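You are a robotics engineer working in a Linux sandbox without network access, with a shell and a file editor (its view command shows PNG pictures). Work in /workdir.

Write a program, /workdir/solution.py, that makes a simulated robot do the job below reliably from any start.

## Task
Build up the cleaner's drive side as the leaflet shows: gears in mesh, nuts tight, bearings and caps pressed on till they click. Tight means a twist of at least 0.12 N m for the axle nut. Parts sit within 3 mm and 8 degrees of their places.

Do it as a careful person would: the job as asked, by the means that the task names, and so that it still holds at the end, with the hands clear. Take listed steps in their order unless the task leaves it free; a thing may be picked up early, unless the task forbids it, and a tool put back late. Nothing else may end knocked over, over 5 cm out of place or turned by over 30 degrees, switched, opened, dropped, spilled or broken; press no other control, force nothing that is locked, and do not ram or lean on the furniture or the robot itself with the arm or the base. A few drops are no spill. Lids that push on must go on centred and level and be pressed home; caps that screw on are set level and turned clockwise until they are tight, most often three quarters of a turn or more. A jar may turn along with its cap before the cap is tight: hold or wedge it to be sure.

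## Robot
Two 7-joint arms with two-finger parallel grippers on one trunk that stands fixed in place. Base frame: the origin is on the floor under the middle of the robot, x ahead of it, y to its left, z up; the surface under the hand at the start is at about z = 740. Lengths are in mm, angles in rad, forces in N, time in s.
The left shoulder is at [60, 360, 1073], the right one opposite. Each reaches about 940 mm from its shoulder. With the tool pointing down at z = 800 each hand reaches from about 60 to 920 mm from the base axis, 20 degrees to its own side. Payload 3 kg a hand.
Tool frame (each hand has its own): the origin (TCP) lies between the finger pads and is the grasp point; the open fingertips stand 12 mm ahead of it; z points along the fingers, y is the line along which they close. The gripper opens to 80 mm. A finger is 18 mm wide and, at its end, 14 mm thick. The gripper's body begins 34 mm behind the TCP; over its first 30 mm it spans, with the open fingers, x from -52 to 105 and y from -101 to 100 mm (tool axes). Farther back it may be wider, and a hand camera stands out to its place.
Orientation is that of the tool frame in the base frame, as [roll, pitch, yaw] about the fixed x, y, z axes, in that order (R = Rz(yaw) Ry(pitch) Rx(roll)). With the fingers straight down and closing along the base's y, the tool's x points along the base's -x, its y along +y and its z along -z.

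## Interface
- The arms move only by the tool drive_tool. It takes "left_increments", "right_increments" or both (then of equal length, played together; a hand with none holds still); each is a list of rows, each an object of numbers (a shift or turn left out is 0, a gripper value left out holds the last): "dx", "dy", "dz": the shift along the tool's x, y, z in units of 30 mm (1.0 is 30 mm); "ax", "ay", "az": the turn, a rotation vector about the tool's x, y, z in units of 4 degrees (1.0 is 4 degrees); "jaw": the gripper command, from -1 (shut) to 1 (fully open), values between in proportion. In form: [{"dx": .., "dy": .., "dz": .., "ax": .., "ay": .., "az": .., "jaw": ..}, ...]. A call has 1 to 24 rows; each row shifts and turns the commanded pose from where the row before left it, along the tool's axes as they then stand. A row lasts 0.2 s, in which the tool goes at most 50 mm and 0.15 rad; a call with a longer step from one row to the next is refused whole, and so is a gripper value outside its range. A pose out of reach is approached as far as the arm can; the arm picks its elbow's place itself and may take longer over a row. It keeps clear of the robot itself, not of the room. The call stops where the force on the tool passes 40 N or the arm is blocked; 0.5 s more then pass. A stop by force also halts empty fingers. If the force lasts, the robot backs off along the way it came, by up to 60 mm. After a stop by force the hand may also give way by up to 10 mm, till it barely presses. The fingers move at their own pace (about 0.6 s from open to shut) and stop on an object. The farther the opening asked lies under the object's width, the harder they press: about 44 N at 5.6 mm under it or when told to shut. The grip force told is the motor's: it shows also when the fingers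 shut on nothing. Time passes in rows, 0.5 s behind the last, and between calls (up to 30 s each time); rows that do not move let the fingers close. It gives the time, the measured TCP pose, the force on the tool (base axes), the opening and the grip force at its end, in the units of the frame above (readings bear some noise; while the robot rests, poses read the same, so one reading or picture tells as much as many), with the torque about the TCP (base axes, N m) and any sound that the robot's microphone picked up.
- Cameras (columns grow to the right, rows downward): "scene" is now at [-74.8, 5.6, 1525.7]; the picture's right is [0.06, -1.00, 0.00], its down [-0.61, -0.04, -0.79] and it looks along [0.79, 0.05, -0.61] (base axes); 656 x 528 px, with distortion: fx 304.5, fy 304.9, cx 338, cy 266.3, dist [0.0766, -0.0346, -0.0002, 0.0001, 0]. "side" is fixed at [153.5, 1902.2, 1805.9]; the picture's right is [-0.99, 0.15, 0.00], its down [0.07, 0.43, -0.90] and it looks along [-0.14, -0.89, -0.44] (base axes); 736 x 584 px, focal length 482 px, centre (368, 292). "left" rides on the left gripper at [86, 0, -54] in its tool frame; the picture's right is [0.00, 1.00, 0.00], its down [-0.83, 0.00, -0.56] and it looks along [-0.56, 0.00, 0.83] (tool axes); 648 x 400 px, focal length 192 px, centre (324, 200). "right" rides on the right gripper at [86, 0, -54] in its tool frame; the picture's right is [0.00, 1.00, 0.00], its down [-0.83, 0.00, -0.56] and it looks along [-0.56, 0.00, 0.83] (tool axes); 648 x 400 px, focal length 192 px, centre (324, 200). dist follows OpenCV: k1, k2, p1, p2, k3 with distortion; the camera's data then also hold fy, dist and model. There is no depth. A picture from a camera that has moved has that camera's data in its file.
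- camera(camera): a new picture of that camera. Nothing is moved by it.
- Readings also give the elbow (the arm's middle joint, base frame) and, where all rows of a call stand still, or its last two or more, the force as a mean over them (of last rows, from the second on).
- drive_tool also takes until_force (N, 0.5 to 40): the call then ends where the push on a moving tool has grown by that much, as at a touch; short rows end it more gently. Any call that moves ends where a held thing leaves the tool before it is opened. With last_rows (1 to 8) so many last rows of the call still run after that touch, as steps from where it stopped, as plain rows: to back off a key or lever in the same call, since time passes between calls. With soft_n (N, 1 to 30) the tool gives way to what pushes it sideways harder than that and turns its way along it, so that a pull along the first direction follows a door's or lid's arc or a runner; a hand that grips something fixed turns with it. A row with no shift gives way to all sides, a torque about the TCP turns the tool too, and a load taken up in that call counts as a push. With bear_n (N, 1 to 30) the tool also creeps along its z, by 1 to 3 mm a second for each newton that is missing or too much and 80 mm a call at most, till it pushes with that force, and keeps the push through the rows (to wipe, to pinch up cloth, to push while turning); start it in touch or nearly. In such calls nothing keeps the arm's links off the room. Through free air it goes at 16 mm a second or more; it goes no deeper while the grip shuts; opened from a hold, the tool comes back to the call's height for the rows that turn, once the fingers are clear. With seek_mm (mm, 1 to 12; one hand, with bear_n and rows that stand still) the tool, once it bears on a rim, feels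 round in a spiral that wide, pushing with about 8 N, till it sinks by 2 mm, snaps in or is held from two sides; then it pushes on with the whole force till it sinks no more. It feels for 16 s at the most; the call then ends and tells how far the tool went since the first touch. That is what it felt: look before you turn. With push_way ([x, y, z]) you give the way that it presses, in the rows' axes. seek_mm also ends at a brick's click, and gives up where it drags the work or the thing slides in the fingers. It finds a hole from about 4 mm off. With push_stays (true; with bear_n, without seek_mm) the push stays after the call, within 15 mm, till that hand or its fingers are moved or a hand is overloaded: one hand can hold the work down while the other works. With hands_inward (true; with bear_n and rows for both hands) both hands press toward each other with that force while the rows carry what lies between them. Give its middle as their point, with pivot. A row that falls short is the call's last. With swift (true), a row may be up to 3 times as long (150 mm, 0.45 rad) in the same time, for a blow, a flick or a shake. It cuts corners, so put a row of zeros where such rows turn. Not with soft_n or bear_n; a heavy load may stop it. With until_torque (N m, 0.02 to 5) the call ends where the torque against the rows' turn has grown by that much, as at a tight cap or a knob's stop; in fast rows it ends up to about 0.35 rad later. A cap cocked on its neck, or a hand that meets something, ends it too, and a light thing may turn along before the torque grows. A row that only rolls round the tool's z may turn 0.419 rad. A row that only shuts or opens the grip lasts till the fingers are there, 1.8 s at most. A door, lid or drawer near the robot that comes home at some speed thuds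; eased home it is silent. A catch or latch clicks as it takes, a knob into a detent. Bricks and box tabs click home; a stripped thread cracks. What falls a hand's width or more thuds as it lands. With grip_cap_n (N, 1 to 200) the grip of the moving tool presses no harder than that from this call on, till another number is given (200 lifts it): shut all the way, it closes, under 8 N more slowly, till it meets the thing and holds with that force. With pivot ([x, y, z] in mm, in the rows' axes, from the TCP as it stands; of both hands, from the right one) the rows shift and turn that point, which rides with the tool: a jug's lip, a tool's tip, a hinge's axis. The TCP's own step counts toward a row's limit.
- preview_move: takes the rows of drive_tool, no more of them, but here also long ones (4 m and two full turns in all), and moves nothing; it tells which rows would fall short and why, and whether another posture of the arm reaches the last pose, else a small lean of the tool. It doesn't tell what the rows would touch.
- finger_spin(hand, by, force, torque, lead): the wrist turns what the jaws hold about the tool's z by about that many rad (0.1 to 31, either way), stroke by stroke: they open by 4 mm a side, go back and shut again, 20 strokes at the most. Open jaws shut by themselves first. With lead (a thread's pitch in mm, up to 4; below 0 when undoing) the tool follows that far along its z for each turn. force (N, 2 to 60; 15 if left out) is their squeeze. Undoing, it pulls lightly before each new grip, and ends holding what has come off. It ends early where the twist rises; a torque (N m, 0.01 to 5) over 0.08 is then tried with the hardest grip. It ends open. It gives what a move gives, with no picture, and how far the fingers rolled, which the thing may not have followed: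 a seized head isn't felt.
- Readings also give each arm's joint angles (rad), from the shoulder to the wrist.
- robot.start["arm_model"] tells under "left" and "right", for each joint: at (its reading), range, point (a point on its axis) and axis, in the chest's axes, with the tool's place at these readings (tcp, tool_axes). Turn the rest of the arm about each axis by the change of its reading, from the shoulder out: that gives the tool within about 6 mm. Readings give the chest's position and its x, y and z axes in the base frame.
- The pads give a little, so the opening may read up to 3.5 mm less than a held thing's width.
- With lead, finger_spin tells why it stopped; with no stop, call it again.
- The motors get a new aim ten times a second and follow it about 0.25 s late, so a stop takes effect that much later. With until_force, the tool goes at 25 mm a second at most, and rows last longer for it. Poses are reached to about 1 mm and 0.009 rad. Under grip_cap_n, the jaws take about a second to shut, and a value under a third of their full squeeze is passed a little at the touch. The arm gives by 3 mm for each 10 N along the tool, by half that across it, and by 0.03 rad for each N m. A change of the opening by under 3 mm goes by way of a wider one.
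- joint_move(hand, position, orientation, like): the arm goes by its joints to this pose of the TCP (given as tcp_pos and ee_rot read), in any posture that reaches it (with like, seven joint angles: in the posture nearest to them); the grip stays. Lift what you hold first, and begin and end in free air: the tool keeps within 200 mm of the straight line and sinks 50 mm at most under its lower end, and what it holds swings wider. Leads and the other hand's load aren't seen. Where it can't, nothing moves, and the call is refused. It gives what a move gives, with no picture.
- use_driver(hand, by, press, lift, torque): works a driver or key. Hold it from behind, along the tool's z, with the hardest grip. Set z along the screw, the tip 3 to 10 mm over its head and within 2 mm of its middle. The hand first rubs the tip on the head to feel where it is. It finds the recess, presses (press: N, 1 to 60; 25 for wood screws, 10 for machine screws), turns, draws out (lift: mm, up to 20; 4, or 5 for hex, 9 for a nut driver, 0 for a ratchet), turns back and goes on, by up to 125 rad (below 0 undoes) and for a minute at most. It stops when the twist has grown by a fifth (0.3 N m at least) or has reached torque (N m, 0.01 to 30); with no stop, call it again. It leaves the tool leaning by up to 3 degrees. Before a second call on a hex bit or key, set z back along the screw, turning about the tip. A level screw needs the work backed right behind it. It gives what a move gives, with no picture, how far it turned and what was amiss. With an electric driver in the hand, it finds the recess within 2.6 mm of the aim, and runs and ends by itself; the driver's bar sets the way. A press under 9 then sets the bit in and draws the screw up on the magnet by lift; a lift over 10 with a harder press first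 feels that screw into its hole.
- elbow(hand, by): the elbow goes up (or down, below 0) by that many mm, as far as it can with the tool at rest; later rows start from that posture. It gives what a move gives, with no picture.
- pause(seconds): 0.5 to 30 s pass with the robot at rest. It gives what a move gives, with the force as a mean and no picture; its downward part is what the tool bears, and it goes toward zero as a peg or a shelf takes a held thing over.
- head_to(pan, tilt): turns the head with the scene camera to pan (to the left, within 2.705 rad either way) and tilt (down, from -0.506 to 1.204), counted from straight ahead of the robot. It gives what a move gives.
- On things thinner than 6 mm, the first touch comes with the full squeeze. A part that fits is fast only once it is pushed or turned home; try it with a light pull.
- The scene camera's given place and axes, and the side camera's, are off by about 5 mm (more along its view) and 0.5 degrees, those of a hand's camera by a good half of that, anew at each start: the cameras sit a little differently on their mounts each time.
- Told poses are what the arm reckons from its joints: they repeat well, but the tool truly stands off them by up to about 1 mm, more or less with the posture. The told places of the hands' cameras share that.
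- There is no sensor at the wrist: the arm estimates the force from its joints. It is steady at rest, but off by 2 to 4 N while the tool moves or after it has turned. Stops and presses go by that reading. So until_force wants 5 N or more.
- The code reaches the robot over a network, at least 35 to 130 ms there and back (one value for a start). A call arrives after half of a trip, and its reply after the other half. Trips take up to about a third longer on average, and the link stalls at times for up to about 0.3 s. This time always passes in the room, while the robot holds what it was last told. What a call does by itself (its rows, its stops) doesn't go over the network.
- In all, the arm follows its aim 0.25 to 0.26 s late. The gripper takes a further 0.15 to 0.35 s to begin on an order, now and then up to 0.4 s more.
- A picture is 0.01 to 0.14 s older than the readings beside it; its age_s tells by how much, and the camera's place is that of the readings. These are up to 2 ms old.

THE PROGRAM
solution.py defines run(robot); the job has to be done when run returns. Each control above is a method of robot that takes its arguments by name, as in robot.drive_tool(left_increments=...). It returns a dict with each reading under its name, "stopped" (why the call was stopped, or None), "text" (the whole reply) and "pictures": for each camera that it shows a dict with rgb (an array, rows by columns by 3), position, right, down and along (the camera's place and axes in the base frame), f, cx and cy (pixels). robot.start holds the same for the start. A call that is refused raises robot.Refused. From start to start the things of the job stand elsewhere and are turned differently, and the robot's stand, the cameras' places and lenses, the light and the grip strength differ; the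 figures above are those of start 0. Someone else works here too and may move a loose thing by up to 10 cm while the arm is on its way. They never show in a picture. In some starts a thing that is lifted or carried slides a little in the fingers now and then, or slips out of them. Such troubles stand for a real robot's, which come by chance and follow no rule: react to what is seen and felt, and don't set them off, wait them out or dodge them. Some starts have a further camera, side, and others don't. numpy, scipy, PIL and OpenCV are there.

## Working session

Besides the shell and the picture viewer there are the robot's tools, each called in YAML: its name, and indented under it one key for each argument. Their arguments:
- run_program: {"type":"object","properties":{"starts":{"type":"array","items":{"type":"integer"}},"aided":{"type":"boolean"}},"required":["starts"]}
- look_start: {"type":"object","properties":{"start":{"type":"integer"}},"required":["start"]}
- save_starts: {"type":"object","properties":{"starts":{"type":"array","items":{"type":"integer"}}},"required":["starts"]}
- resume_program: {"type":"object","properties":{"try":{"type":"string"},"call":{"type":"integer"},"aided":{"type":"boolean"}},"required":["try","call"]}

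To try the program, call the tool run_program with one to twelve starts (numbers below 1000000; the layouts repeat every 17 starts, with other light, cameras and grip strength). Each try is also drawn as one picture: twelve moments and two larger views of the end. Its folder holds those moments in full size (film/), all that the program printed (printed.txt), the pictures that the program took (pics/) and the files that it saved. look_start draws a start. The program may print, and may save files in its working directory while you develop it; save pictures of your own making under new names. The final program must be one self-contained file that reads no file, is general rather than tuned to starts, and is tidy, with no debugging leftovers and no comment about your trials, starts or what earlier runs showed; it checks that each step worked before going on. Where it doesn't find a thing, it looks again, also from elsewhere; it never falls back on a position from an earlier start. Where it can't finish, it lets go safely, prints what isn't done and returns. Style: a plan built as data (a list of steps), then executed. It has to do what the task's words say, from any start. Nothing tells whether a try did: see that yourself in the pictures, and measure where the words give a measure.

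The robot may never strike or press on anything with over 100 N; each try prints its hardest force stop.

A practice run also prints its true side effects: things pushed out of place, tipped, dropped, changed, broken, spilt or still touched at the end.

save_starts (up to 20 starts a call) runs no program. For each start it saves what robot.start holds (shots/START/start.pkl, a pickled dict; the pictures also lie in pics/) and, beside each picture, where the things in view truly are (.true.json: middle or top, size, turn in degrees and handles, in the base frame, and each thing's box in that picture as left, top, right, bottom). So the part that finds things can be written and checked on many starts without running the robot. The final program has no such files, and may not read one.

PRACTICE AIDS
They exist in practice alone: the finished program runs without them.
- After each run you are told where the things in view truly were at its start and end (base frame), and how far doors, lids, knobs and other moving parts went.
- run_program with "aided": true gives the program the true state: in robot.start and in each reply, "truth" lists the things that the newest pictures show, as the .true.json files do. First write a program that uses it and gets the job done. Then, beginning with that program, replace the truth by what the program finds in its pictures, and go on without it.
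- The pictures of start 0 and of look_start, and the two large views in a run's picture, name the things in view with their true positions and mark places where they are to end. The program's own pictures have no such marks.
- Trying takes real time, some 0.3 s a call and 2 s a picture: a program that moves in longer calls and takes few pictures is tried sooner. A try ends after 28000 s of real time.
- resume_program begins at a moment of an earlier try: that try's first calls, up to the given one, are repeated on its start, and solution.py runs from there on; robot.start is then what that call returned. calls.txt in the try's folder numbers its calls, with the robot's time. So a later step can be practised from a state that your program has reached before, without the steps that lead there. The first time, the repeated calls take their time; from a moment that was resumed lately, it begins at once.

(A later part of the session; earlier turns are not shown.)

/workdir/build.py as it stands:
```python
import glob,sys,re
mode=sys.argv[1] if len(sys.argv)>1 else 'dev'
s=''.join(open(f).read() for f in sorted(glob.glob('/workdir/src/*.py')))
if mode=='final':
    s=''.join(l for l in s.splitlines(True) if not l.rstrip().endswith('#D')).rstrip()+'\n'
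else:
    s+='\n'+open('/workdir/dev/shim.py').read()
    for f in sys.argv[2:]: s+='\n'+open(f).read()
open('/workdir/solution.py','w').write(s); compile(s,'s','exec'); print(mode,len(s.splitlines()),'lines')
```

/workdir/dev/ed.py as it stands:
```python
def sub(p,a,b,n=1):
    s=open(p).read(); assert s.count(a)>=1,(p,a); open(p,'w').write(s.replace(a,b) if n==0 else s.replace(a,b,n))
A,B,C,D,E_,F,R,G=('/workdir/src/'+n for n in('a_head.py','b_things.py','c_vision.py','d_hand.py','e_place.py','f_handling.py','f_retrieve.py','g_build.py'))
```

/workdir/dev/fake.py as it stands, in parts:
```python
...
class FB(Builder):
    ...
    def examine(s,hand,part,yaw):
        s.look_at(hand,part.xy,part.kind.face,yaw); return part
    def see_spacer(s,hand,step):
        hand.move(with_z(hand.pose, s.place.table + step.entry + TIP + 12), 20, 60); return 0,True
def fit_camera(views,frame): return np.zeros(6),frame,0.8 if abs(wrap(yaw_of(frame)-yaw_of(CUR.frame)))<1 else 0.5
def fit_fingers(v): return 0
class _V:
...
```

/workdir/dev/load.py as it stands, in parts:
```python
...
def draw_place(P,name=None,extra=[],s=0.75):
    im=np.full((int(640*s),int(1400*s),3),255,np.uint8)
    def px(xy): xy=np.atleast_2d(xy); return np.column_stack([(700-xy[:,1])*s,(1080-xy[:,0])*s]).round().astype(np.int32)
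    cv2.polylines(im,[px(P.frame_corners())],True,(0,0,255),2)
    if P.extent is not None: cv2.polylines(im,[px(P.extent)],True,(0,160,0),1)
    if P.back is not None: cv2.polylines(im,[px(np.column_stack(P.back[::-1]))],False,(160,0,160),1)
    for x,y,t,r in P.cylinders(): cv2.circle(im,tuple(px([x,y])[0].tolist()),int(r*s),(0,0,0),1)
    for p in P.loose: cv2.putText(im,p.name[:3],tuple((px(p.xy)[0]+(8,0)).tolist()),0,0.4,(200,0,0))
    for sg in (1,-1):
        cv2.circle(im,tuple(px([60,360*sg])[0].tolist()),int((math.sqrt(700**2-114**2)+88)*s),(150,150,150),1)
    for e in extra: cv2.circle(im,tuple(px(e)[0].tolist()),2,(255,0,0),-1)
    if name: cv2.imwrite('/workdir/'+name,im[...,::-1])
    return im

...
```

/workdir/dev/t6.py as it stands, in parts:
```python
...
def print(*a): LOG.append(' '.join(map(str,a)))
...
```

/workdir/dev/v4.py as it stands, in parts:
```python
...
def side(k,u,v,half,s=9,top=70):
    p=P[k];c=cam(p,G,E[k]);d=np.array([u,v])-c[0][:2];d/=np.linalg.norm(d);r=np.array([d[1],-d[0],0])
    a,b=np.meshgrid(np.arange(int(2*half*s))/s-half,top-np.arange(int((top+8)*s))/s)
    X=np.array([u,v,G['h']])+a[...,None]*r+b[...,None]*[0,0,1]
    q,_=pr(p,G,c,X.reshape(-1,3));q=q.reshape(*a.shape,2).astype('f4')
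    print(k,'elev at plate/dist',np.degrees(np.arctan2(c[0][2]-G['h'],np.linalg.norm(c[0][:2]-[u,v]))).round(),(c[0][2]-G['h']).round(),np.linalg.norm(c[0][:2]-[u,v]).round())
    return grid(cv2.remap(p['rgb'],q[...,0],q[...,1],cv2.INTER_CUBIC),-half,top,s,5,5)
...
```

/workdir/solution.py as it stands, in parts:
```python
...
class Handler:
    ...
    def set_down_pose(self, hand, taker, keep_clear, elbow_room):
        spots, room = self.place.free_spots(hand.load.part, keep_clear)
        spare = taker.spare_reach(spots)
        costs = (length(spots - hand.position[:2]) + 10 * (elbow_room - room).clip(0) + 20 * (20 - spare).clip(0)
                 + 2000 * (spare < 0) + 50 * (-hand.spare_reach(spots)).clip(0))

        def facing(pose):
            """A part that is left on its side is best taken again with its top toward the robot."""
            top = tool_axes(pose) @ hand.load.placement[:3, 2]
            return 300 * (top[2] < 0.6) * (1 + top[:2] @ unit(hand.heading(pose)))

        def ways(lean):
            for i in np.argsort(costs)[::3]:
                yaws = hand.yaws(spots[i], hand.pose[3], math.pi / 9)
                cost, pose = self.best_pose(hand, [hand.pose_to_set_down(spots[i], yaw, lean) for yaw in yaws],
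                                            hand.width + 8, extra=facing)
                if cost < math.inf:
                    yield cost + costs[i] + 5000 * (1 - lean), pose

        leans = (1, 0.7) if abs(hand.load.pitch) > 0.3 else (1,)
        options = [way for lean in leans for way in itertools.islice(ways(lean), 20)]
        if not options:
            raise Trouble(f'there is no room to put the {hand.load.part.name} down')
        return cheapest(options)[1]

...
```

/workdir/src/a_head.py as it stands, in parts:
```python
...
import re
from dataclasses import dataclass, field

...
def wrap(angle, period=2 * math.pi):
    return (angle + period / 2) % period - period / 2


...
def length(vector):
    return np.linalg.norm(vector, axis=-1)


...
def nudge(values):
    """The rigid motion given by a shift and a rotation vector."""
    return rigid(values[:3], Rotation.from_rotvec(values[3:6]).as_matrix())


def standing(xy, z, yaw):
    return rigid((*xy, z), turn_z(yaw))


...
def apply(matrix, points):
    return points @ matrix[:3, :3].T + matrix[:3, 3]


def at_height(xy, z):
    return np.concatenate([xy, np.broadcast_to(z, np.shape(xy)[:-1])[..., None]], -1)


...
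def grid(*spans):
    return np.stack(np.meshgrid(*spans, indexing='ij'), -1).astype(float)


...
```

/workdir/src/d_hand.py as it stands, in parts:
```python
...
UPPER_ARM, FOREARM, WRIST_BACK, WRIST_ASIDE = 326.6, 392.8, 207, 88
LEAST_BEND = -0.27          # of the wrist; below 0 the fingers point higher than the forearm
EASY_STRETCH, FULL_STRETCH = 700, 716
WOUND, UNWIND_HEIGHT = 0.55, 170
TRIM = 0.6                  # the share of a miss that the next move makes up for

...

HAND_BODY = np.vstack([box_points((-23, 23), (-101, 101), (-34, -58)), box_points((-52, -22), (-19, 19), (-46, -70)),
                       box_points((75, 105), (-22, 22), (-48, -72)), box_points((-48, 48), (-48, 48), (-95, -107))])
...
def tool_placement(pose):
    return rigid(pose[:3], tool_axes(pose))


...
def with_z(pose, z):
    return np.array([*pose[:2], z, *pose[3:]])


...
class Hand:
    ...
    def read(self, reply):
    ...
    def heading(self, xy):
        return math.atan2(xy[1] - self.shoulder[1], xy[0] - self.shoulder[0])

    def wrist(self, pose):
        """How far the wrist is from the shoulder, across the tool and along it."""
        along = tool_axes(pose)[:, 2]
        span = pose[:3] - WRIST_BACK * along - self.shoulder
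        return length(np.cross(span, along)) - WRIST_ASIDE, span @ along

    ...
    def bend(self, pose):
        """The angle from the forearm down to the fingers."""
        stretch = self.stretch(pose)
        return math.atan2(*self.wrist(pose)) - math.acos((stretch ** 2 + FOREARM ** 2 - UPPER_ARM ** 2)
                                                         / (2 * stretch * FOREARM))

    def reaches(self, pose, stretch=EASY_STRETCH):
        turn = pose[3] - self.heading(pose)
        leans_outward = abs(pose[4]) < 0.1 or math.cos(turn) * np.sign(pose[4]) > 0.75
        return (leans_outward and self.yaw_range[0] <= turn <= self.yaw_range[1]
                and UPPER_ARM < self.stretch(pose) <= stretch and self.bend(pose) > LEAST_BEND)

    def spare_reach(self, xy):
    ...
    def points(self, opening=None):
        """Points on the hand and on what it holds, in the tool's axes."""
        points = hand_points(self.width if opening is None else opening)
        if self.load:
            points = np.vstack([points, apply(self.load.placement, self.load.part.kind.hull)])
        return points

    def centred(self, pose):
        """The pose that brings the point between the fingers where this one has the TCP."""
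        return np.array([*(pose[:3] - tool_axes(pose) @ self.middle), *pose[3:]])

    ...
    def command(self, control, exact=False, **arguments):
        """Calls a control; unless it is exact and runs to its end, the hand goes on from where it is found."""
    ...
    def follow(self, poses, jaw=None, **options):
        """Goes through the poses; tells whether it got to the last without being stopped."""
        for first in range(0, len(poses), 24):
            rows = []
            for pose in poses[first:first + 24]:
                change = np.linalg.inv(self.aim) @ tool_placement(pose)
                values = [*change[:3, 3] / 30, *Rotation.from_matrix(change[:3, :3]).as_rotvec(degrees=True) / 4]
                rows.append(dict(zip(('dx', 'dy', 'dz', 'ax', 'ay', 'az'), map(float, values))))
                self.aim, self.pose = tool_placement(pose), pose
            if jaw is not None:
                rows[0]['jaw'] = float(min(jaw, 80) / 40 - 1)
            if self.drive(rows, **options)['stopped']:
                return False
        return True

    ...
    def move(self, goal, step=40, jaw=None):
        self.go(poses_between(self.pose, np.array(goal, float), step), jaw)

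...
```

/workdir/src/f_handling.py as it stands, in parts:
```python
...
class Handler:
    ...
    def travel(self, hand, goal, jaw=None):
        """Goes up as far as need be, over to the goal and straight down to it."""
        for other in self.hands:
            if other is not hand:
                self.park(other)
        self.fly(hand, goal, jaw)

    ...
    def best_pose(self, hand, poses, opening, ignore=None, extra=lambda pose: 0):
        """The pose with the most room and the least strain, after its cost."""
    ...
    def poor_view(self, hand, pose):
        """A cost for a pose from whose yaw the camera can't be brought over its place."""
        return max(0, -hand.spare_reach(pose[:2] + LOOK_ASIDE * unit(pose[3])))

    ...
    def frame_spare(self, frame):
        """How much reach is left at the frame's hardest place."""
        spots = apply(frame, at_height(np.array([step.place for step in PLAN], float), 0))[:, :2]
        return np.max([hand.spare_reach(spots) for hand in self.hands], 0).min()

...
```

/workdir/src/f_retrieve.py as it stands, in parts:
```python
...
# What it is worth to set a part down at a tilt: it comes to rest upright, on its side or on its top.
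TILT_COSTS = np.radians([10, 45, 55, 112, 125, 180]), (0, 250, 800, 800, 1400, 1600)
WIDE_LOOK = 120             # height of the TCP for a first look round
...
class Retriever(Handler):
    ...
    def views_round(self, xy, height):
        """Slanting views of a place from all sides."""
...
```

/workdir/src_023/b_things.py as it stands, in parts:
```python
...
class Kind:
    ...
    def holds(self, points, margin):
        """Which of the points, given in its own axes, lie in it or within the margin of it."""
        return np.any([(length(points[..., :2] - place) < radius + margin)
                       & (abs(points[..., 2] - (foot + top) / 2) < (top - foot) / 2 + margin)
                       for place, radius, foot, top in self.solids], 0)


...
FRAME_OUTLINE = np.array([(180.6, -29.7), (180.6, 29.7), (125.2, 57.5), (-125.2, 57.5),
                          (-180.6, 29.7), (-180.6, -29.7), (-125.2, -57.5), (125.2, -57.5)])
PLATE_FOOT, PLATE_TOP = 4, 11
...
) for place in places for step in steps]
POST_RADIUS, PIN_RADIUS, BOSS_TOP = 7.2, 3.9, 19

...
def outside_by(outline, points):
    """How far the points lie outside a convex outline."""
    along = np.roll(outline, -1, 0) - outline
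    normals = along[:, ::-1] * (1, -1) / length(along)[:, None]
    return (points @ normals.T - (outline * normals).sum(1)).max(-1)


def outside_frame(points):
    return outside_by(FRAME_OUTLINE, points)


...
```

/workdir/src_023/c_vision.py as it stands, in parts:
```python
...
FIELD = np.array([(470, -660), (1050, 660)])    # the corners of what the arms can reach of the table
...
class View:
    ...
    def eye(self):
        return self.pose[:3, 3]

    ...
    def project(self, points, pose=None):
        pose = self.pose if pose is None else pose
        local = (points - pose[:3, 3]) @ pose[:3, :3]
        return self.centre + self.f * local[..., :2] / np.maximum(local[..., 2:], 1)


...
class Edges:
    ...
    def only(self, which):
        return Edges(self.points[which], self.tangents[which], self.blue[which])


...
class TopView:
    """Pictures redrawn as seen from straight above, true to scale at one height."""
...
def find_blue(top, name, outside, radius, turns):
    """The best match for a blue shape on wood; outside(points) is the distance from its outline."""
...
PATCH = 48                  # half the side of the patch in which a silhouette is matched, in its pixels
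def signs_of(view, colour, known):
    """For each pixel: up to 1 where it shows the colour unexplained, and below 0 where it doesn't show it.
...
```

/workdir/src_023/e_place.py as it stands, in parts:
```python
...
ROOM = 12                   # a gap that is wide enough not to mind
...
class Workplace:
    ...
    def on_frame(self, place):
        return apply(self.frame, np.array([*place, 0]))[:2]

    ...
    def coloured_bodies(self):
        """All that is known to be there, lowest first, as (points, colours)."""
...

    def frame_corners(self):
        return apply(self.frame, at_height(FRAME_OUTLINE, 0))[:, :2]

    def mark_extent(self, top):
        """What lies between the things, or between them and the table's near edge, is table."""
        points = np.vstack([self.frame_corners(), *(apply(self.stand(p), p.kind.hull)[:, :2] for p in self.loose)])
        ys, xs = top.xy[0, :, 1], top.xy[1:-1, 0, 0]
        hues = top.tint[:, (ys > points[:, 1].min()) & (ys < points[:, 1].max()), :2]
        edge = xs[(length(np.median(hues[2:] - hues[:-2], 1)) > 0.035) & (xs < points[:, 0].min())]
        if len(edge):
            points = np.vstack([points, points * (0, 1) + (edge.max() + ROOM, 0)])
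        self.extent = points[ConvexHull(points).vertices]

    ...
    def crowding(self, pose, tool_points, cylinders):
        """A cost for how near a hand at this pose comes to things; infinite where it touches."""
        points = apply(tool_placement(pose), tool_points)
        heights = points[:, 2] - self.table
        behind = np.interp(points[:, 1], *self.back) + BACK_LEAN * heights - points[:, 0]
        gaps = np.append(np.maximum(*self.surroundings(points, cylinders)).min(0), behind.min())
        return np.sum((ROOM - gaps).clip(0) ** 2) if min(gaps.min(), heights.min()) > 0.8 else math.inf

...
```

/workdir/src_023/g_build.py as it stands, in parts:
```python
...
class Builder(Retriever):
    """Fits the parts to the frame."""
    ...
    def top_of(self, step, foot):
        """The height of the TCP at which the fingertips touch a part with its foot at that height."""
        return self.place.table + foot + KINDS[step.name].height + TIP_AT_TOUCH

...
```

```bash
cd /workdir; cat > /tmp/e3.py <<'EOF'
exec(open('/workdir/dev/ed.py').read())
sub(D,'''        """The angle from the forearm down to the fingers."""
        stretch = self.stretch(pose)
        return math.atan2(*self.wrist(pose)) - math.acos((stretch ** 2 + FOREARM ** 2 - UPPER_ARM ** 2)
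                                                         / (2 * stretch * FOREARM))
''','''        """The angle from the forearm down to the fingers, if these leaned straight away from the shoulder."""
        across, along = self.wrist(np.array([*pose[:3], self.heading(pose), abs(pose[4])]))
        stretch = math.hypot(across, along)
        cosine = (stretch ** 2 + FOREARM ** 2 - UPPER_ARM ** 2) / (2 * stretch * FOREARM)
        return math.atan2(across, along) - math.acos(min(cosine, 1))
''')
sub(D,'''        return (leans_outward and self.yaw_range[0] <= turn <= self.yaw_range[1]
                and UPPER_ARM < self.stretch(pose) <= stretch and self.bend(pose) > LEAST_BEND)
''','''        return (leans_outward and self.yaw_range[0] <= turn <= self.yaw_range[1] and self.stretch(pose) <= stretch
                and self.bend(pose) > LEAST_BEND + 0.8 * abs(math.sin(turn) * math.sin(pose[4])))
''')
sub(R,"[10, 45, 55, 112, 125, 180]","[10, 45, 55, 100, 125, 180]")
EOF
python3 /tmp/e3.py; (timeout 560 python3 dev/t5.py cap,nut,roller | sort | grep -E "p -?[34]" > /tmp/t5.txt) & 
(timeout 560 python3 dev/fake.py 'range(0,6)' > /tmp/f1.txt) & (timeout 560 python3 dev/fake.py 'range(6,12)' > /tmp/f2.txt) & (timeout 560 python3 dev/fake.py 'range(12,17)' > /tmp/f3.txt); wait; cat /tmp/t5.txt /tmp/f?.txt; nproc
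```

```text
300 cap 153 tilt 175 cost 1813 r [631. -91.] p 0 op 28.5 lp -48 -> [ 819. -250.] p -48 tilt 127 out 0.8 2.6s 1.1s
300 cap 157 tilt 179 cost 1095 r [ 604. -217.] p 30 op 28.5 lp -48 -> [ 828. -260.] p -48 tilt 102 out 1.0 2.4s 1.0s
300 cap 161 tilt 89 cost 293 r [ 602. -229.] p 0 op 28.5 lp -48 -> [ 818. -221.] p -48 tilt 41 out 0.7 0.6s 0.9s
301 nut 34 tilt 90 cost 64 l [675. 268.] p 30 op 39.5 lp -48 -> [778. 131.] p -48 tilt 12 out 0.2 0.5s 1.3s
301 nut 42 tilt 90 cost 63 l [684. 304.] p 30 op 39.5 lp -48 -> [778. 121.] p -48 tilt 12 out 0.2 0.5s 1.2s
301 nut 50 tilt 90 cost 88 l [686. 305.] p 30 op 39.5 lp -48 -> [786. 142.] p -48 tilt 12 out 0.2 0.4s 1.4s
301 nut 71 tilt 91 cost 73 l [776. 105.] p 30 op 39.5 lp -48 -> [768. 131.] p -48 tilt 13 out 0.2 0.6s 1.1s
301 nut 79 tilt 90 cost 64 l [766. 118.] p 30 op 39.5 lp -48 -> [788. 131.] p -48 tilt 12 out 0.2 0.6s 1.2s
301 nut 87 tilt 90 cost 67 l [774. 119.] p 30 op 39.5 lp -48 -> [778. 131.] p -48 tilt 12 out 0.2 0.6s 1.1s
302 cap 155 tilt 90 cost 250 r [ 790. -255.] p 0 op 28.5 lp -48 -> [ 800. -349.] p -48 tilt 42 out 0.7 0.5s 1.6s
302 nut 101 tilt 179 cost 1026 l [851.  62.] p -48 op 39.5 lp 30 -> [630. 400.] p 30 tilt 101 out 1.0 0.8s 0.4s
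302 nut 105 tilt 91 cost 318 l [813. 237.] p 0 op 39.5 lp -48 -> [822. 279.] p -48 tilt 44 out 0.7 0.5s 1.2s
302 nut 113 tilt 90 cost 64 l [815. 237.] p 30 op 39.5 lp -48 -> [808. 260.] p -48 tilt 12 out 0.2 0.6s 1.2s
302 nut 121 tilt 90 cost 66 l [715. 322.] p 30 op 39.5 lp -48 -> [828. 250.] p -48 tilt 12 out 0.2 0.5s 1.2s
302 roller 29 tilt 90 cost 967 l [687.  74.] p 0 op 31 lp 0 -> [590. 409.] p 0 tilt 90 out -1.0 0.9s 0.4s
303 cap 113 tilt 174 cost 1666 l [691. -88.] p 30 op 28.5 lp -48 -> [ 565. -195.] p -48 tilt 97 out 1.0 3.7s 0.8s
303 cap 117 tilt 179 cost 980 r [594. -93.] p 30 op 28.5 lp -48 -> [597. 200.] p -48 tilt 101 out 1.0 2.8s 2.5s
303 cap 121 tilt 86 cost 227 l [594. -87.] p 0 op 28.5 lp -48 -> [ 550. -221.] p -48 tilt 38 out 0.6 0.8s 0.9s
303 cap 29 tilt 139 cost 1149 r [717. -89.] p 0 op 28.5 lp -40 -> [551. 113.] p -40 tilt 99 out 1.0 0.9s 0.8s
303 cap 33 tilt 93 cost 273 r [624. -85.] p 0 op 28.5 lp -48 -> [549. 241.] p -48 tilt 45 out 0.7 1.0s 2.0s
303 cap 46 tilt 93 cost 743 r [ 642. -171.] p 0 op 28.5 lp -48 -> [570. 211.] p -48 tilt 46 out 0.7 1.3s 1.6s
303 roller 143 tilt 45 cost 21 r [730.  25.] p 0 op 45 lp -40 -> [557. 190.] p -40 tilt 5 out 0.1 1.2s 1.2s
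304 cap 42 tilt 96 cost 1214 r [742. -59.] p 0 op 25 lp 0 -> [593. -80.] p 0 tilt 96 out -1.0 1.0s 0.6s
304 cap 86 tilt 87 cost 1061 r [741. -71.] p 15 op 28.5 lp -48 -> [569. 197.] p -48 tilt 26 out 0.4 1.0s 1.7s
304 nut 101 tilt 87 cost 232 l [587. -43.] p 0 op 39.5 lp -48 -> [771. 160.] p -48 tilt 39 out 0.6 0.8s 1.3s
304 nut 97 tilt 180 cost 995 l [ 648. -103.] p 30 op 39.5 lp -48 -> [812. 330.] p -48 tilt 102 out 1.0 2.6s 1.2s
304 roller 60 tilt 90 cost 263 r [759. -91.] p 30 op 45 lp -48 -> [566. 185.] p -48 tilt 12 out 0.2 1.0s 1.2s
305 cap 151 tilt 179 cost 1491 r [ 759. -144.] p 0 op 28.5 lp -48 -> [ 809. -270.] p -48 tilt 131 out 0.8 3.0s 2.5s
305 cap 155 tilt 180 cost 1030 r [ 737. -148.] p 30 op 28.5 lp -48 -> [ 808. -270.] p -48 tilt 102 out 1.0 3.0s 2.3s
305 cap 159 tilt 90 cost 312 r [ 725. -149.] p 0 op 28.5 lp -48 -> [ 811. -241.] p -48 tilt 42 out 0.7 1.0s 2.8s
305 nut 52 tilt 93 cost 338 r [782. -95.] p 0 op 39.5 lp -48 -> [ 789. -200.] p -48 tilt 45 out 0.7 0.7s 1.3s
305 nut 60 tilt 91 cost 77 r [ 766. -159.] p 30 op 39.5 lp -48 -> [ 808. -230.] p -48 tilt 13 out 0.2 0.4s 1.2s
305 nut 68 tilt 90 cost 82 r [ 776. -156.] p 30 op 39.5 lp -48 -> [ 798. -220.] p -48 tilt 12 out 0.2 0.5s 1.2s
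305 roller 102 tilt 1 cost 110 l [740.  97.] p 0 op 45 lp 0 -> [598. 364.] p 0 tilt 1 out -0.0 3.0s 0.7s
305 roller 129 tilt 0 cost 14 r [ 784. -101.] p 0 op 45 lp 0 -> [ 700. -280.] p 0 tilt 0 out 0.0 3.1s 0.6s
0 R The drive side is built up. picks 23 t 784 carry [25. 52. 84.] hits 0 [] [] 18
1 R The drive side is built up. picks 24 t 807 carry [25. 56. 84.] hits 0 [] [] 19
2 R The drive side is built up. picks 23 t 799 carry [25. 63. 84.] hits 0 [] [] 20
3 R The drive side is built up. picks 24 t 807 carry [25. 55. 84.] hits 0 [] [] 25
4 R The drive side is built up. picks 21 t 756 carry [25. 61. 84.] hits 0 [] [] 24
5 R The drive side is built up. picks 27 t 935 carry [25. 46. 82.] hits 0 [] [] 21
6 R The drive side is built up. picks 23 t 813 carry [25. 61. 84.] hits 0 [] [] 19
7 R The drive side is built up. picks 21 t 763 carry [25. 63. 84.] hits 0 [] [] 16
8 R The drive side is built up. picks 26 t 871 carry [25. 54. 84.] hits 1 [('bad put', 'cover', array([ 600.  , -120.  ,  746.92]))] [] 27
9 R The drive side is built up. picks 21 t 780 carry [25. 51. 84.] hits 0 [] [] 24
10 R The drive side is built up. picks 22 t 782 carry [25. 56. 84.] hits 0 [] [] 26
11 R The drive side is built up. picks 21 t 773 carry [25. 51. 84.] hits 0 [] [] 14
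12 R The drive side is built up. picks 25 t 848 carry [25. 50. 84.] hits 0 [] [] 20
13 R The drive side is built up. picks 21 t 775 carry [27. 63. 84.] hits 0 [] [] 16
14 R The drive side is built up. picks 25 t 854 carry [25. 61. 84.] hits 0 [] [] 23
15 R The drive side is built up. picks 23 t 785 carry [25. 51. 84.] hits 1 [('bad put', 'wheel', array([590., 180., 750.]))] [] 24
16 R The drive side is built up. picks 23 t 824 carry [25. 56. 84.] hits 0 [] [] 28
2
```

```bash
cd /workdir; cat > /tmp/c1.py <<'EOF'
exec(open('/workdir/dev/load.py').read())
class R: start=pickle.load(open('/workdir/shots/0/start.pkl','rb'))
H={h.side[0]:h for h in Builder(R).hands}
rows=[]
for f in glob.glob('/workdir/runs/02[0-3]*/log.txt'):
    for l in open(f):
        m=re.match(r'    ([lr]) ([\d.]+) \[(.*?)\] \[(.*?)\] q \[(.*?)\]',l)
        if not m: continue
        p=np.array(m[3].split(),float)+(0,0,740); a=np.radians(np.array(m[4].split(),float)); q=np.array(m[5].split(),float)
        h=H[m[1]]; pose=np.append(p,a); turn=a[0]-h.heading(p)
        if abs(a[1])>0.45 and p[2]<800 and h.bend(pose)<0.15:
            rows.append((f[14:26],round(math.degrees(a[1])),round(math.degrees(wrap(turn,math.pi))),round(length(p[:2]-h.shoulder[:2])),round(h.bend(pose),2),h.reaches(pose,720),q[2],q[4],q[5]))
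seen=set()
for r in sorted(rows,key=lambda r:r[4]):
    k=(r[0],r[1],r[2]//5,r[3]//15)
    if k in seen: continue
    seen.add(k); print(*r)
EOF
python3 /tmp/c1.py | awk 'NR<=70'
```

```text
023_start300 -48 5 553 -0.72 False 0.9 -2.9 0.5
023_start300 -48 12 557 -0.71 False 1.0 -2.9 0.4
023_start303 -48 3 564 -0.7 False 1.0 -2.8 0.7
022_start229 -48 -25 580 -0.64 False -0.9 -0.1 -0.6
023_start303 -48 -32 592 -0.62 False -0.6 -2.2 0.2
023_start303 -48 -36 595 -0.62 False 0.5 -2.2 0.8
023_start304 -48 -23 593 -0.61 False -0.9 -0.1 -0.6
023_start304 -48 -20 593 -0.6 False -0.9 -0.2 -0.6
023_start303 -48 -23 601 -0.6 False -0.0 -2.4 0.5
023_start304 -48 -38 612 -0.58 False 0.1 -2.0 0.6
023_start300 -45 0 562 -0.58 False 0.6 -2.9 0.4
023_start304 -48 -28 612 -0.57 False -1.1 -0.6 -0.5
022_start219 -44 12 557 -0.56 False 0.7 -2.5 0.6
023_start301 -48 30 621 -0.56 False 0.4 -2.2 0.7
023_start301 -48 23 621 -0.56 False 0.4 -2.4 0.6
020_start104 -44 7 582 -0.55 False 0.7 -2.6 0.5
023_start303 -48 -27 623 -0.55 False -0.2 -2.3 0.4
023_start301 -48 13 621 -0.55 False 0.1 -2.7 0.4
023_start303 -48 -8 628 -0.54 False 0.4 -2.7 0.4
023_start300 -42 -8 554 -0.52 False 0.7 -2.5 0.5
020_start103 -48 20 628 -0.5 False -0.7 0.0 -0.5
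023_start302 -48 -1 650 -0.49 False 0.5 -2.9 0.3
023_start305 -48 37 653 -0.48 False -0.2 -1.9 0.4
023_start302 -48 -11 656 -0.47 False 0.8 -2.7 0.3
023_start304 -48 22 657 -0.47 False -0.3 -2.4 0.3
020_start103 -40 8 576 -0.46 False 0.9 -2.5 0.4
023_start304 -44 -44 619 -0.44 False 0.1 -1.8 0.6
023_start304 -48 1 659 -0.44 False -0.6 -0.3 -0.6
023_start304 -42 -34 593 -0.43 False -0.9 -0.4 -0.3
022_start219 -44 6 634 -0.42 False 0.9 -2.6 0.4
020_start117 -44 5 638 -0.42 False 0.9 -2.5 0.4
020_start117 -44 12 629 -0.4 False -0.7 -0.2 -0.6
022_start229 -44 -41 649 -0.39 False -0.8 0.3 -0.1
023_start305 -48 -6 692 -0.39 False 0.2 -2.7 0.3
023_start305 -48 8 692 -0.39 False 0.7 -2.7 0.2
023_start305 -48 -4 692 -0.38 False 0.8 -2.5 0.5
023_start301 -42 43 621 -0.37 False 0.5 -1.8 0.7
023_start304 -44 -9 660 -0.34 False -0.8 -0.5 -0.6
023_start302 -42 2 655 -0.3 False 0.6 -2.4 0.3
023_start302 -42 13 659 -0.29 False -0.2 -2.4 0.1
023_start305 -48 9 732 -0.29 False -0.4 -0.7 -0.6
021_start204 -40 -37 649 -0.29 False -0.7 -0.0 -0.2
020_start112 -35 -11 596 -0.28 False -0.5 -0.3 -0.5
023_start302 -48 17 734 -0.28 False 0.6 -2.5 -0.0
023_start305 -48 11 736 -0.28 False 0.6 -2.6 0.1
020_start112 -35 -10 597 -0.27 False -0.5 -0.3 -0.5
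023_start301 -48 0 738 -0.27 False -0.6 -0.6 -0.6
023_start305 -48 15 745 -0.26 False 0.6 -2.6 -0.0
023_start301 -48 -13 744 -0.25 False 0.5 -2.5 -0.0
022_start220 -35 7 613 -0.23 False -0.4 -0.3 -0.4
023_start302 -48 14 755 -0.23 False 0.0 -0.8 -0.4
023_start301 -48 -1 753 -0.23 True -0.7 -0.7 -0.6
020_start116 -35 -7 625 -0.22 False -0.3 -0.3 -0.4
023_start301 -48 -9 757 -0.22 False -0.4 -0.8 -0.5
023_start302 -48 -10 762 -0.21 False 0.1 -0.5 -0.4
023_start300 30 24 563 -0.21 False 0.2 -0.7 -0.3
023_start302 -48 -16 763 -0.2 False -0.3 -1.1 -0.5
022_start218 -35 -7 630 -0.2 True -0.3 -0.2 -0.4
023_start303 -35 88 618 -0.2 False -0.3 -0.6 0.8
023_start301 -35 54 623 -0.19 False 0.5 -1.6 0.8
023_start301 -35 61 625 -0.19 False 0.5 -1.5 0.8
023_start305 -46 0 742 -0.17 True 0.1 -2.5 -0.0
023_start301 -35 34 637 -0.17 False -0.1 -0.1 0.8
023_start305 -38 62 674 -0.16 False -0.1 -1.1 0.6
023_start303 30 25 598 -0.14 False 0.2 -0.8 -0.3
023_start300 30 25 576 -0.13 False 0.6 0.2 -0.2
023_start303 30 -29 604 -0.13 False -0.4 0.5 -0.2
022_start229 -44 -1 758 -0.12 True -0.4 -0.8 -0.4
023_start304 30 -1 600 -0.12 True -0.2 2.2 -0.0
020_start116 -30 -12 604 -0.12 True -0.6 -0.8 -0.3
```

```bash
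cd /workdir; cat > /tmp/e4.py <<'EOF'
exec(open('/workdir/dev/ed.py').read())
sub(F,"leans = (1, 0.7) if","leans = (1, 0.85, 0.7) if")
EOF
python3 /tmp/e4.py; python3 dev/fake.py '[8,15]'; grep -nE '.{121,}' src/*.py | grep -v '#D$'; python3 build.py final; python3 -m pyflakes solution.py 2>&1 | head; python3 - <<'EOF'
import ast,re
s=open('/workdir/solution.py').read(); t=ast.parse(s)
names=set()
for n in ast.walk(t):
    if isinstance(n,(ast.FunctionDef,ast.ClassDef)): names.add(n.name)
    if isinstance(n,ast.Name) and isinstance(n.ctx,ast.Store): names.add(n.id)
    if isinstance(n,ast.alias): names.add(n.asname or n.name)
    if isinstance(n,ast.arg): names.add(n.arg)
print([n for n in names if len(re.findall(r'\b'+n+r'\b',s))<2])
EOF
```

```text
8 R The drive side is built up. picks 26 t 871 carry [25. 54. 84.] hits 1 [('bad put', 'cover', array([ 600.  , -120.  ,  746.92]))] [] 13
15 R The drive side is built up. picks 23 t 785 carry [25. 49. 82.] hits 1 [('bad put', 'wheel', array([620.  , 130.  , 744.78]))] [] 12
src/c_vision.py:457:        zoom = PATCH / abs(view.project(middle + (kind.radius + reach) * np.vstack([np.eye(3), -np.eye(3)])) - centre).max()
src/c_vision.py:486:    return edges.only(~kind.holds(edges.points[:, None] + np.geomspace(1, 90, 24)[:, None] * rays[:, None], -0.6).any(1))
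src/d_hand.py:47:               for z, half, thick in ((12, 9, 14), (4, 9, 14), (-4, 9.5, 16), (-12, 10, 19), (-20, 11, 23), (-28, 12, 27))
src/d_hand.py:203:        return self.command(self.robot.drive_tool, 'bear_n' not in options, **{self.side + '_increments': rows}, **options)
src/d_hand.py:242:                self.aim = self.aim @ nudge(TRIM * np.append(miss[:3, 3], Rotation.from_matrix(miss[:3, :3]).as_rotvec()))
src/f_handling.py:57:        options = [(self.place.crowding(with_z(pose, pose[2] + slack), points, cylinders) + extra(pose) + 200 * abs(pose[4])
src/f_handling.py:168:        found = find_blue(TopView(sum(views.values(), []), FIELD, place.table + PLATE_TOP, 4), 'frame', outside_frame, 185, 60)
src/f_handling.py:315:        blocked = np.reshape([length(spots - other.xy) < other.kind.radius + part.kind.radius + ROOM + 5 for other in others],
src/f_handling.py:337:        for x, y, turn in grid(np.arange(-200, 41, 10), np.arange(-160, 161, 20), np.radians(np.arange(-90, 91, 10))).reshape(-1, 3):
src/f_handling.py:340:            if self.frame_spare(end) > 8 and outside_by(place.extent, apply(end, at_height(FRAME_OUTLINE, 0))[:, :2]).max() < 10:
src/f_retrieve.py:34:        views, known = self.views_round(point[:2], point[2] - place.table + 1.5 * kind.radius + 35), place.coloured_bodies()
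src/g_build.py:130:            _, pose = self.best_pose(hand, [np.array([*target, self.top_of(step, step.let_go) + 2, yaw, 0]) for yaw in yaws],
src/g_build.py:135:            self.travel(hand, hand.centred(np.array([*place.on_frame(step.place), self.top_of(step, step.entry) + 4, *pose[3:]])),
src/g_build.py:241:                hand.move(with_z(hand.pose, max(hand.pose[2], self.place.table + 75 + hand.load.placement[2, 3] + ROOM)), 15)
final 2013 lines
python3.13: No module named pyflakes
['__post_init__', '__str__', 'run', 'field']
```

```bash
cd /workdir; cat > /tmp/e5.py <<'EOF'
exec(open('/workdir/dev/ed.py').read())
sub(A,"from dataclasses import dataclass, field","from dataclasses import dataclass")
sub(C,"""        zoom = PATCH / abs(view.project(middle + (kind.radius + reach) * np.vstack([np.eye(3), -np.eye(3)])) - centre).max()
""","""        bounds = middle + (kind.radius + reach) * np.vstack([np.eye(3), -np.eye(3)])
        zoom = PATCH / abs(view.project(bounds) - centre).max()
""")
sub(C,"""    return edges.only(~kind.holds(edges.points[:, None] + np.geomspace(1, 90, 24)[:, None] * rays[:, None], -0.6).any(1))
""","""    on_rays = edges.points[:, None] + np.geomspace(1, 90, 24)[:, None] * rays[:, None]
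    return edges.only(~kind.holds(on_rays, -0.6).any(1))
""")
sub(C,"""    return part



# ---""","""    return part


# ---""")
sub(D,"""               for z, half, thick in ((12, 9, 14), (4, 9, 14), (-4, 9.5, 16), (-12, 10, 19), (-20, 11, 23), (-28, 12, 27))
               for side in (-1, 1)]""","""               for z, half, thick in FINGER for side in (-1, 1)]""")
sub(D,"""HAND_BODY = np.vstack(""","""# A finger's cross-sections, as (z, half width, thickness).
FINGER = (12, 9, 14), (4, 9, 14), (-4, 9.5, 16), (-12, 10, 19), (-20, 11, 23), (-28, 12, 27)
HAND_BODY = np.vstack(""")
sub(D,"""        return self.command(self.robot.drive_tool, 'bear_n' not in options, **{self.side + '_increments': rows}, **options)
""","""        exact = 'bear_n' not in options
        return self.command(self.robot.drive_tool, exact, **{self.side + '_increments': rows}, **options)
""")
sub(D,"""                self.aim = self.aim @ nudge(TRIM * np.append(miss[:3, 3], Rotation.from_matrix(miss[:3, :3]).as_rotvec()))
""","""                self.aim = self.aim @ nudge(TRIM * shift_and_turn(miss))
""")
sub(D,"""                change = np.linalg.inv(self.aim) @ tool_placement(pose)
                values = [*change[:3, 3] / 30, *Rotation.from_matrix(change[:3, :3]).as_rotvec(degrees=True) / 4]
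""","""                values = shift_and_turn(np.linalg.inv(self.aim) @ tool_placement(pose)) / ROW_UNITS
""")
sub(D,"""TRIM = 0.6 ""","""ROW_UNITS = np.repeat([30, math.radians(4)], 3)
TRIM = 0.6 """)
sub(A,'''def standing(''','''def shift_and_turn(motion):
    return np.append(motion[:3, 3], Rotation.from_matrix(motion[:3, :3]).as_rotvec())


def standing(''')
sub(F,"""        options = [(self.place.crowding(with_z(pose, pose[2] + slack), points, cylinders) + extra(pose) + 200 * abs(pose[4])
                    + 10 * max(0, hand.stretch(pose) - EASY_STRETCH) + 3 * abs(pose[3] - hand.pose[3]), pose)
""","""        options = [(self.place.crowding(with_z(pose, pose[2] + slack), points, cylinders) + extra(pose)
                    + 200 * abs(pose[4]) + 10 * max(0, hand.stretch(pose) - EASY_STRETCH)
                    + 3 * abs(pose[3] - hand.pose[3]), pose)
""")
sub(F,"""        found = find_blue(TopView(sum(views.values(), []), FIELD, place.table + PLATE_TOP, 4), 'frame', outside_frame, 185, 60)
""","""        top = TopView(sum(views.values(), []), FIELD, place.table + PLATE_TOP, 4)
        found = find_blue(top, 'frame', outside_frame, 185, 60)
""")
sub(F,"""        blocked = np.reshape([length(spots - other.xy) < other.kind.radius + part.kind.radius + ROOM + 5 for other in others],
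                             (-1, len(spots)))
""","""        blocked = np.reshape([length(spots - other.xy) < other.kind.radius + part.kind.radius + ROOM + 5
                              for other in others], (-1, len(spots)))
""")
sub(F,"""        for x, y, turn in grid(np.arange(-200, 41, 10), np.arange(-160, 161, 20), np.radians(np.arange(-90, 91, 10))).reshape(-1, 3):
""","""        for x, y, turn in itertools.product(range(-200, 41, 10), range(-160, 161, 20), np.radians(range(-90, 91, 10))):
""")
sub(F,"""            if self.frame_spare(end) > 8 and outside_by(place.extent, apply(end, at_height(FRAME_OUTLINE, 0))[:, :2]).max() < 10:
""","""            if self.frame_spare(end) > 8 and outside_by(place.extent, frame_corners(end)).max() < 10:
""")
sub(E_,"""    def frame_corners(self):
        return apply(self.frame, at_height(FRAME_OUTLINE, 0))[:, :2]

""","")
sub(E_,"""        points = np.vstack([self.frame_corners(), *(apply""","""        points = np.vstack([frame_corners(self.frame), *(apply""")
sub(B,"""def outside_frame(""","""def frame_corners(frame):
    return apply(frame, at_height(FRAME_OUTLINE, 0))[:, :2]


def outside_frame(""")
sub(R,"""        views, known = self.views_round(point[:2], point[2] - place.table + 1.5 * kind.radius + 35), place.coloured_bodies()
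        signs = [signs_of(view, kind.colour, known) for view in views]
""","""        views = self.views_round(point[:2], point[2] - place.table + 1.5 * kind.radius + 35)
        signs = [signs_of(view, kind.colour, place.coloured_bodies()) for view in views]
""")
sub(G,"""            _, pose = self.best_pose(hand, [np.array([*target, self.top_of(step, step.let_go) + 2, yaw, 0]) for yaw in yaws],
                                     opening, extra=lambda pose: self.poor_view(hand, pose))
""","""            poses = [np.array([*target, self.top_of(step, step.let_go) + 2, yaw, 0]) for yaw in yaws]
            _, pose = self.best_pose(hand, poses, opening, extra=lambda pose: self.poor_view(hand, pose))
""")
sub(G,"""            self.travel(hand, hand.centred(np.array([*place.on_frame(step.place), self.top_of(step, step.entry) + 4, *pose[3:]])),
                        opening)
""","""            pose[:3] = *place.on_frame(step.place), self.top_of(step, step.entry) + 4
            self.travel(hand, hand.centred(pose), opening)
""")
sub(G,"""                hand.move(with_z(hand.pose, max(hand.pose[2], self.place.table + 75 + hand.load.placement[2, 3] + ROOM)), 15)
""","""                over_all = self.place.table + AXLE_TOP + ROOM + 3 + hand.load.placement[2, 3]
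                hand.move(with_z(hand.pose, max(hand.pose[2], over_all)), 15)
""")
sub(B,"POST_RADIUS, PIN_RADIUS, BOSS_TOP = 7.2, 3.9, 19","POST_RADIUS, PIN_RADIUS, BOSS_TOP, AXLE_TOP = 7.2, 3.9, 19, 72")
sub('/workdir/dev/load.py','P.frame_corners()','frame_corners(P.frame)')
EOF
python3 /tmp/e5.py;  grep -nE '.{121,}' src/*.py | grep -v '#D$'; (python3 dev/fake.py '[0,5,17,18,19,20,21,22]' > /tmp/f1.txt) & python3 dev/fake.py 'range(23,31)'; wait; cat /tmp/f1.txt; python3 build.py dev
```

```text
23  The drive side is built up. picks 25 t 862 carry [25. 55. 84.] hits 0 [] [] 16
24  The drive side is built up. picks 22 t 782 carry [25. 61. 84.] hits 0 [] [] 11
25  The drive side is built up. picks 25 t 838 carry [25. 49. 82.] hits 0 [] [] 14
26  The drive side is built up. picks 21 t 776 carry [25. 61. 84.] hits 0 [] [] 15
27  The drive side is built up. picks 26 t 881 carry [25. 49. 84.] hits 0 [] [] 18
28  The drive side is built up. picks 24 t 820 carry [25. 51. 82.] hits 0 [] [] 15
29  The drive side is built up. picks 27 t 894 carry [25. 51. 82.] hits 0 [] [] 19
30  The drive side is built up. picks 24 t 860 carry [25. 61. 84.] hits 0 [] [] 10
0 R The drive side is built up. picks 23 t 784 carry [25. 52. 84.] hits 0 [] [] 14
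5 R The drive side is built up. picks 27 t 935 carry [25. 46. 82.] hits 0 [] [] 14
17  The drive side is built up. picks 23 t 822 carry [25. 56. 84.] hits 1 [('bad put', 'wheel', array([600.  , 160.  , 749.99]))] [] 13
18  The drive side is built up. picks 25 t 852 carry [25. 51. 82.] hits 0 [] [] 12
19  The drive side is built up. picks 24 t 847 carry [25. 55. 84.] hits 0 [] [] 13
20  The drive side is built up. picks 26 t 854 carry [25. 51. 82.] hits 0 [] [] 19
21  The drive side is built up. picks 25 t 855 carry [25. 61. 84.] hits 0 [] [] 16
22  The drive side is built up. picks 23 t 834 carry [25. 51. 84.] hits 0 [] [] 14
dev 2097 lines
```

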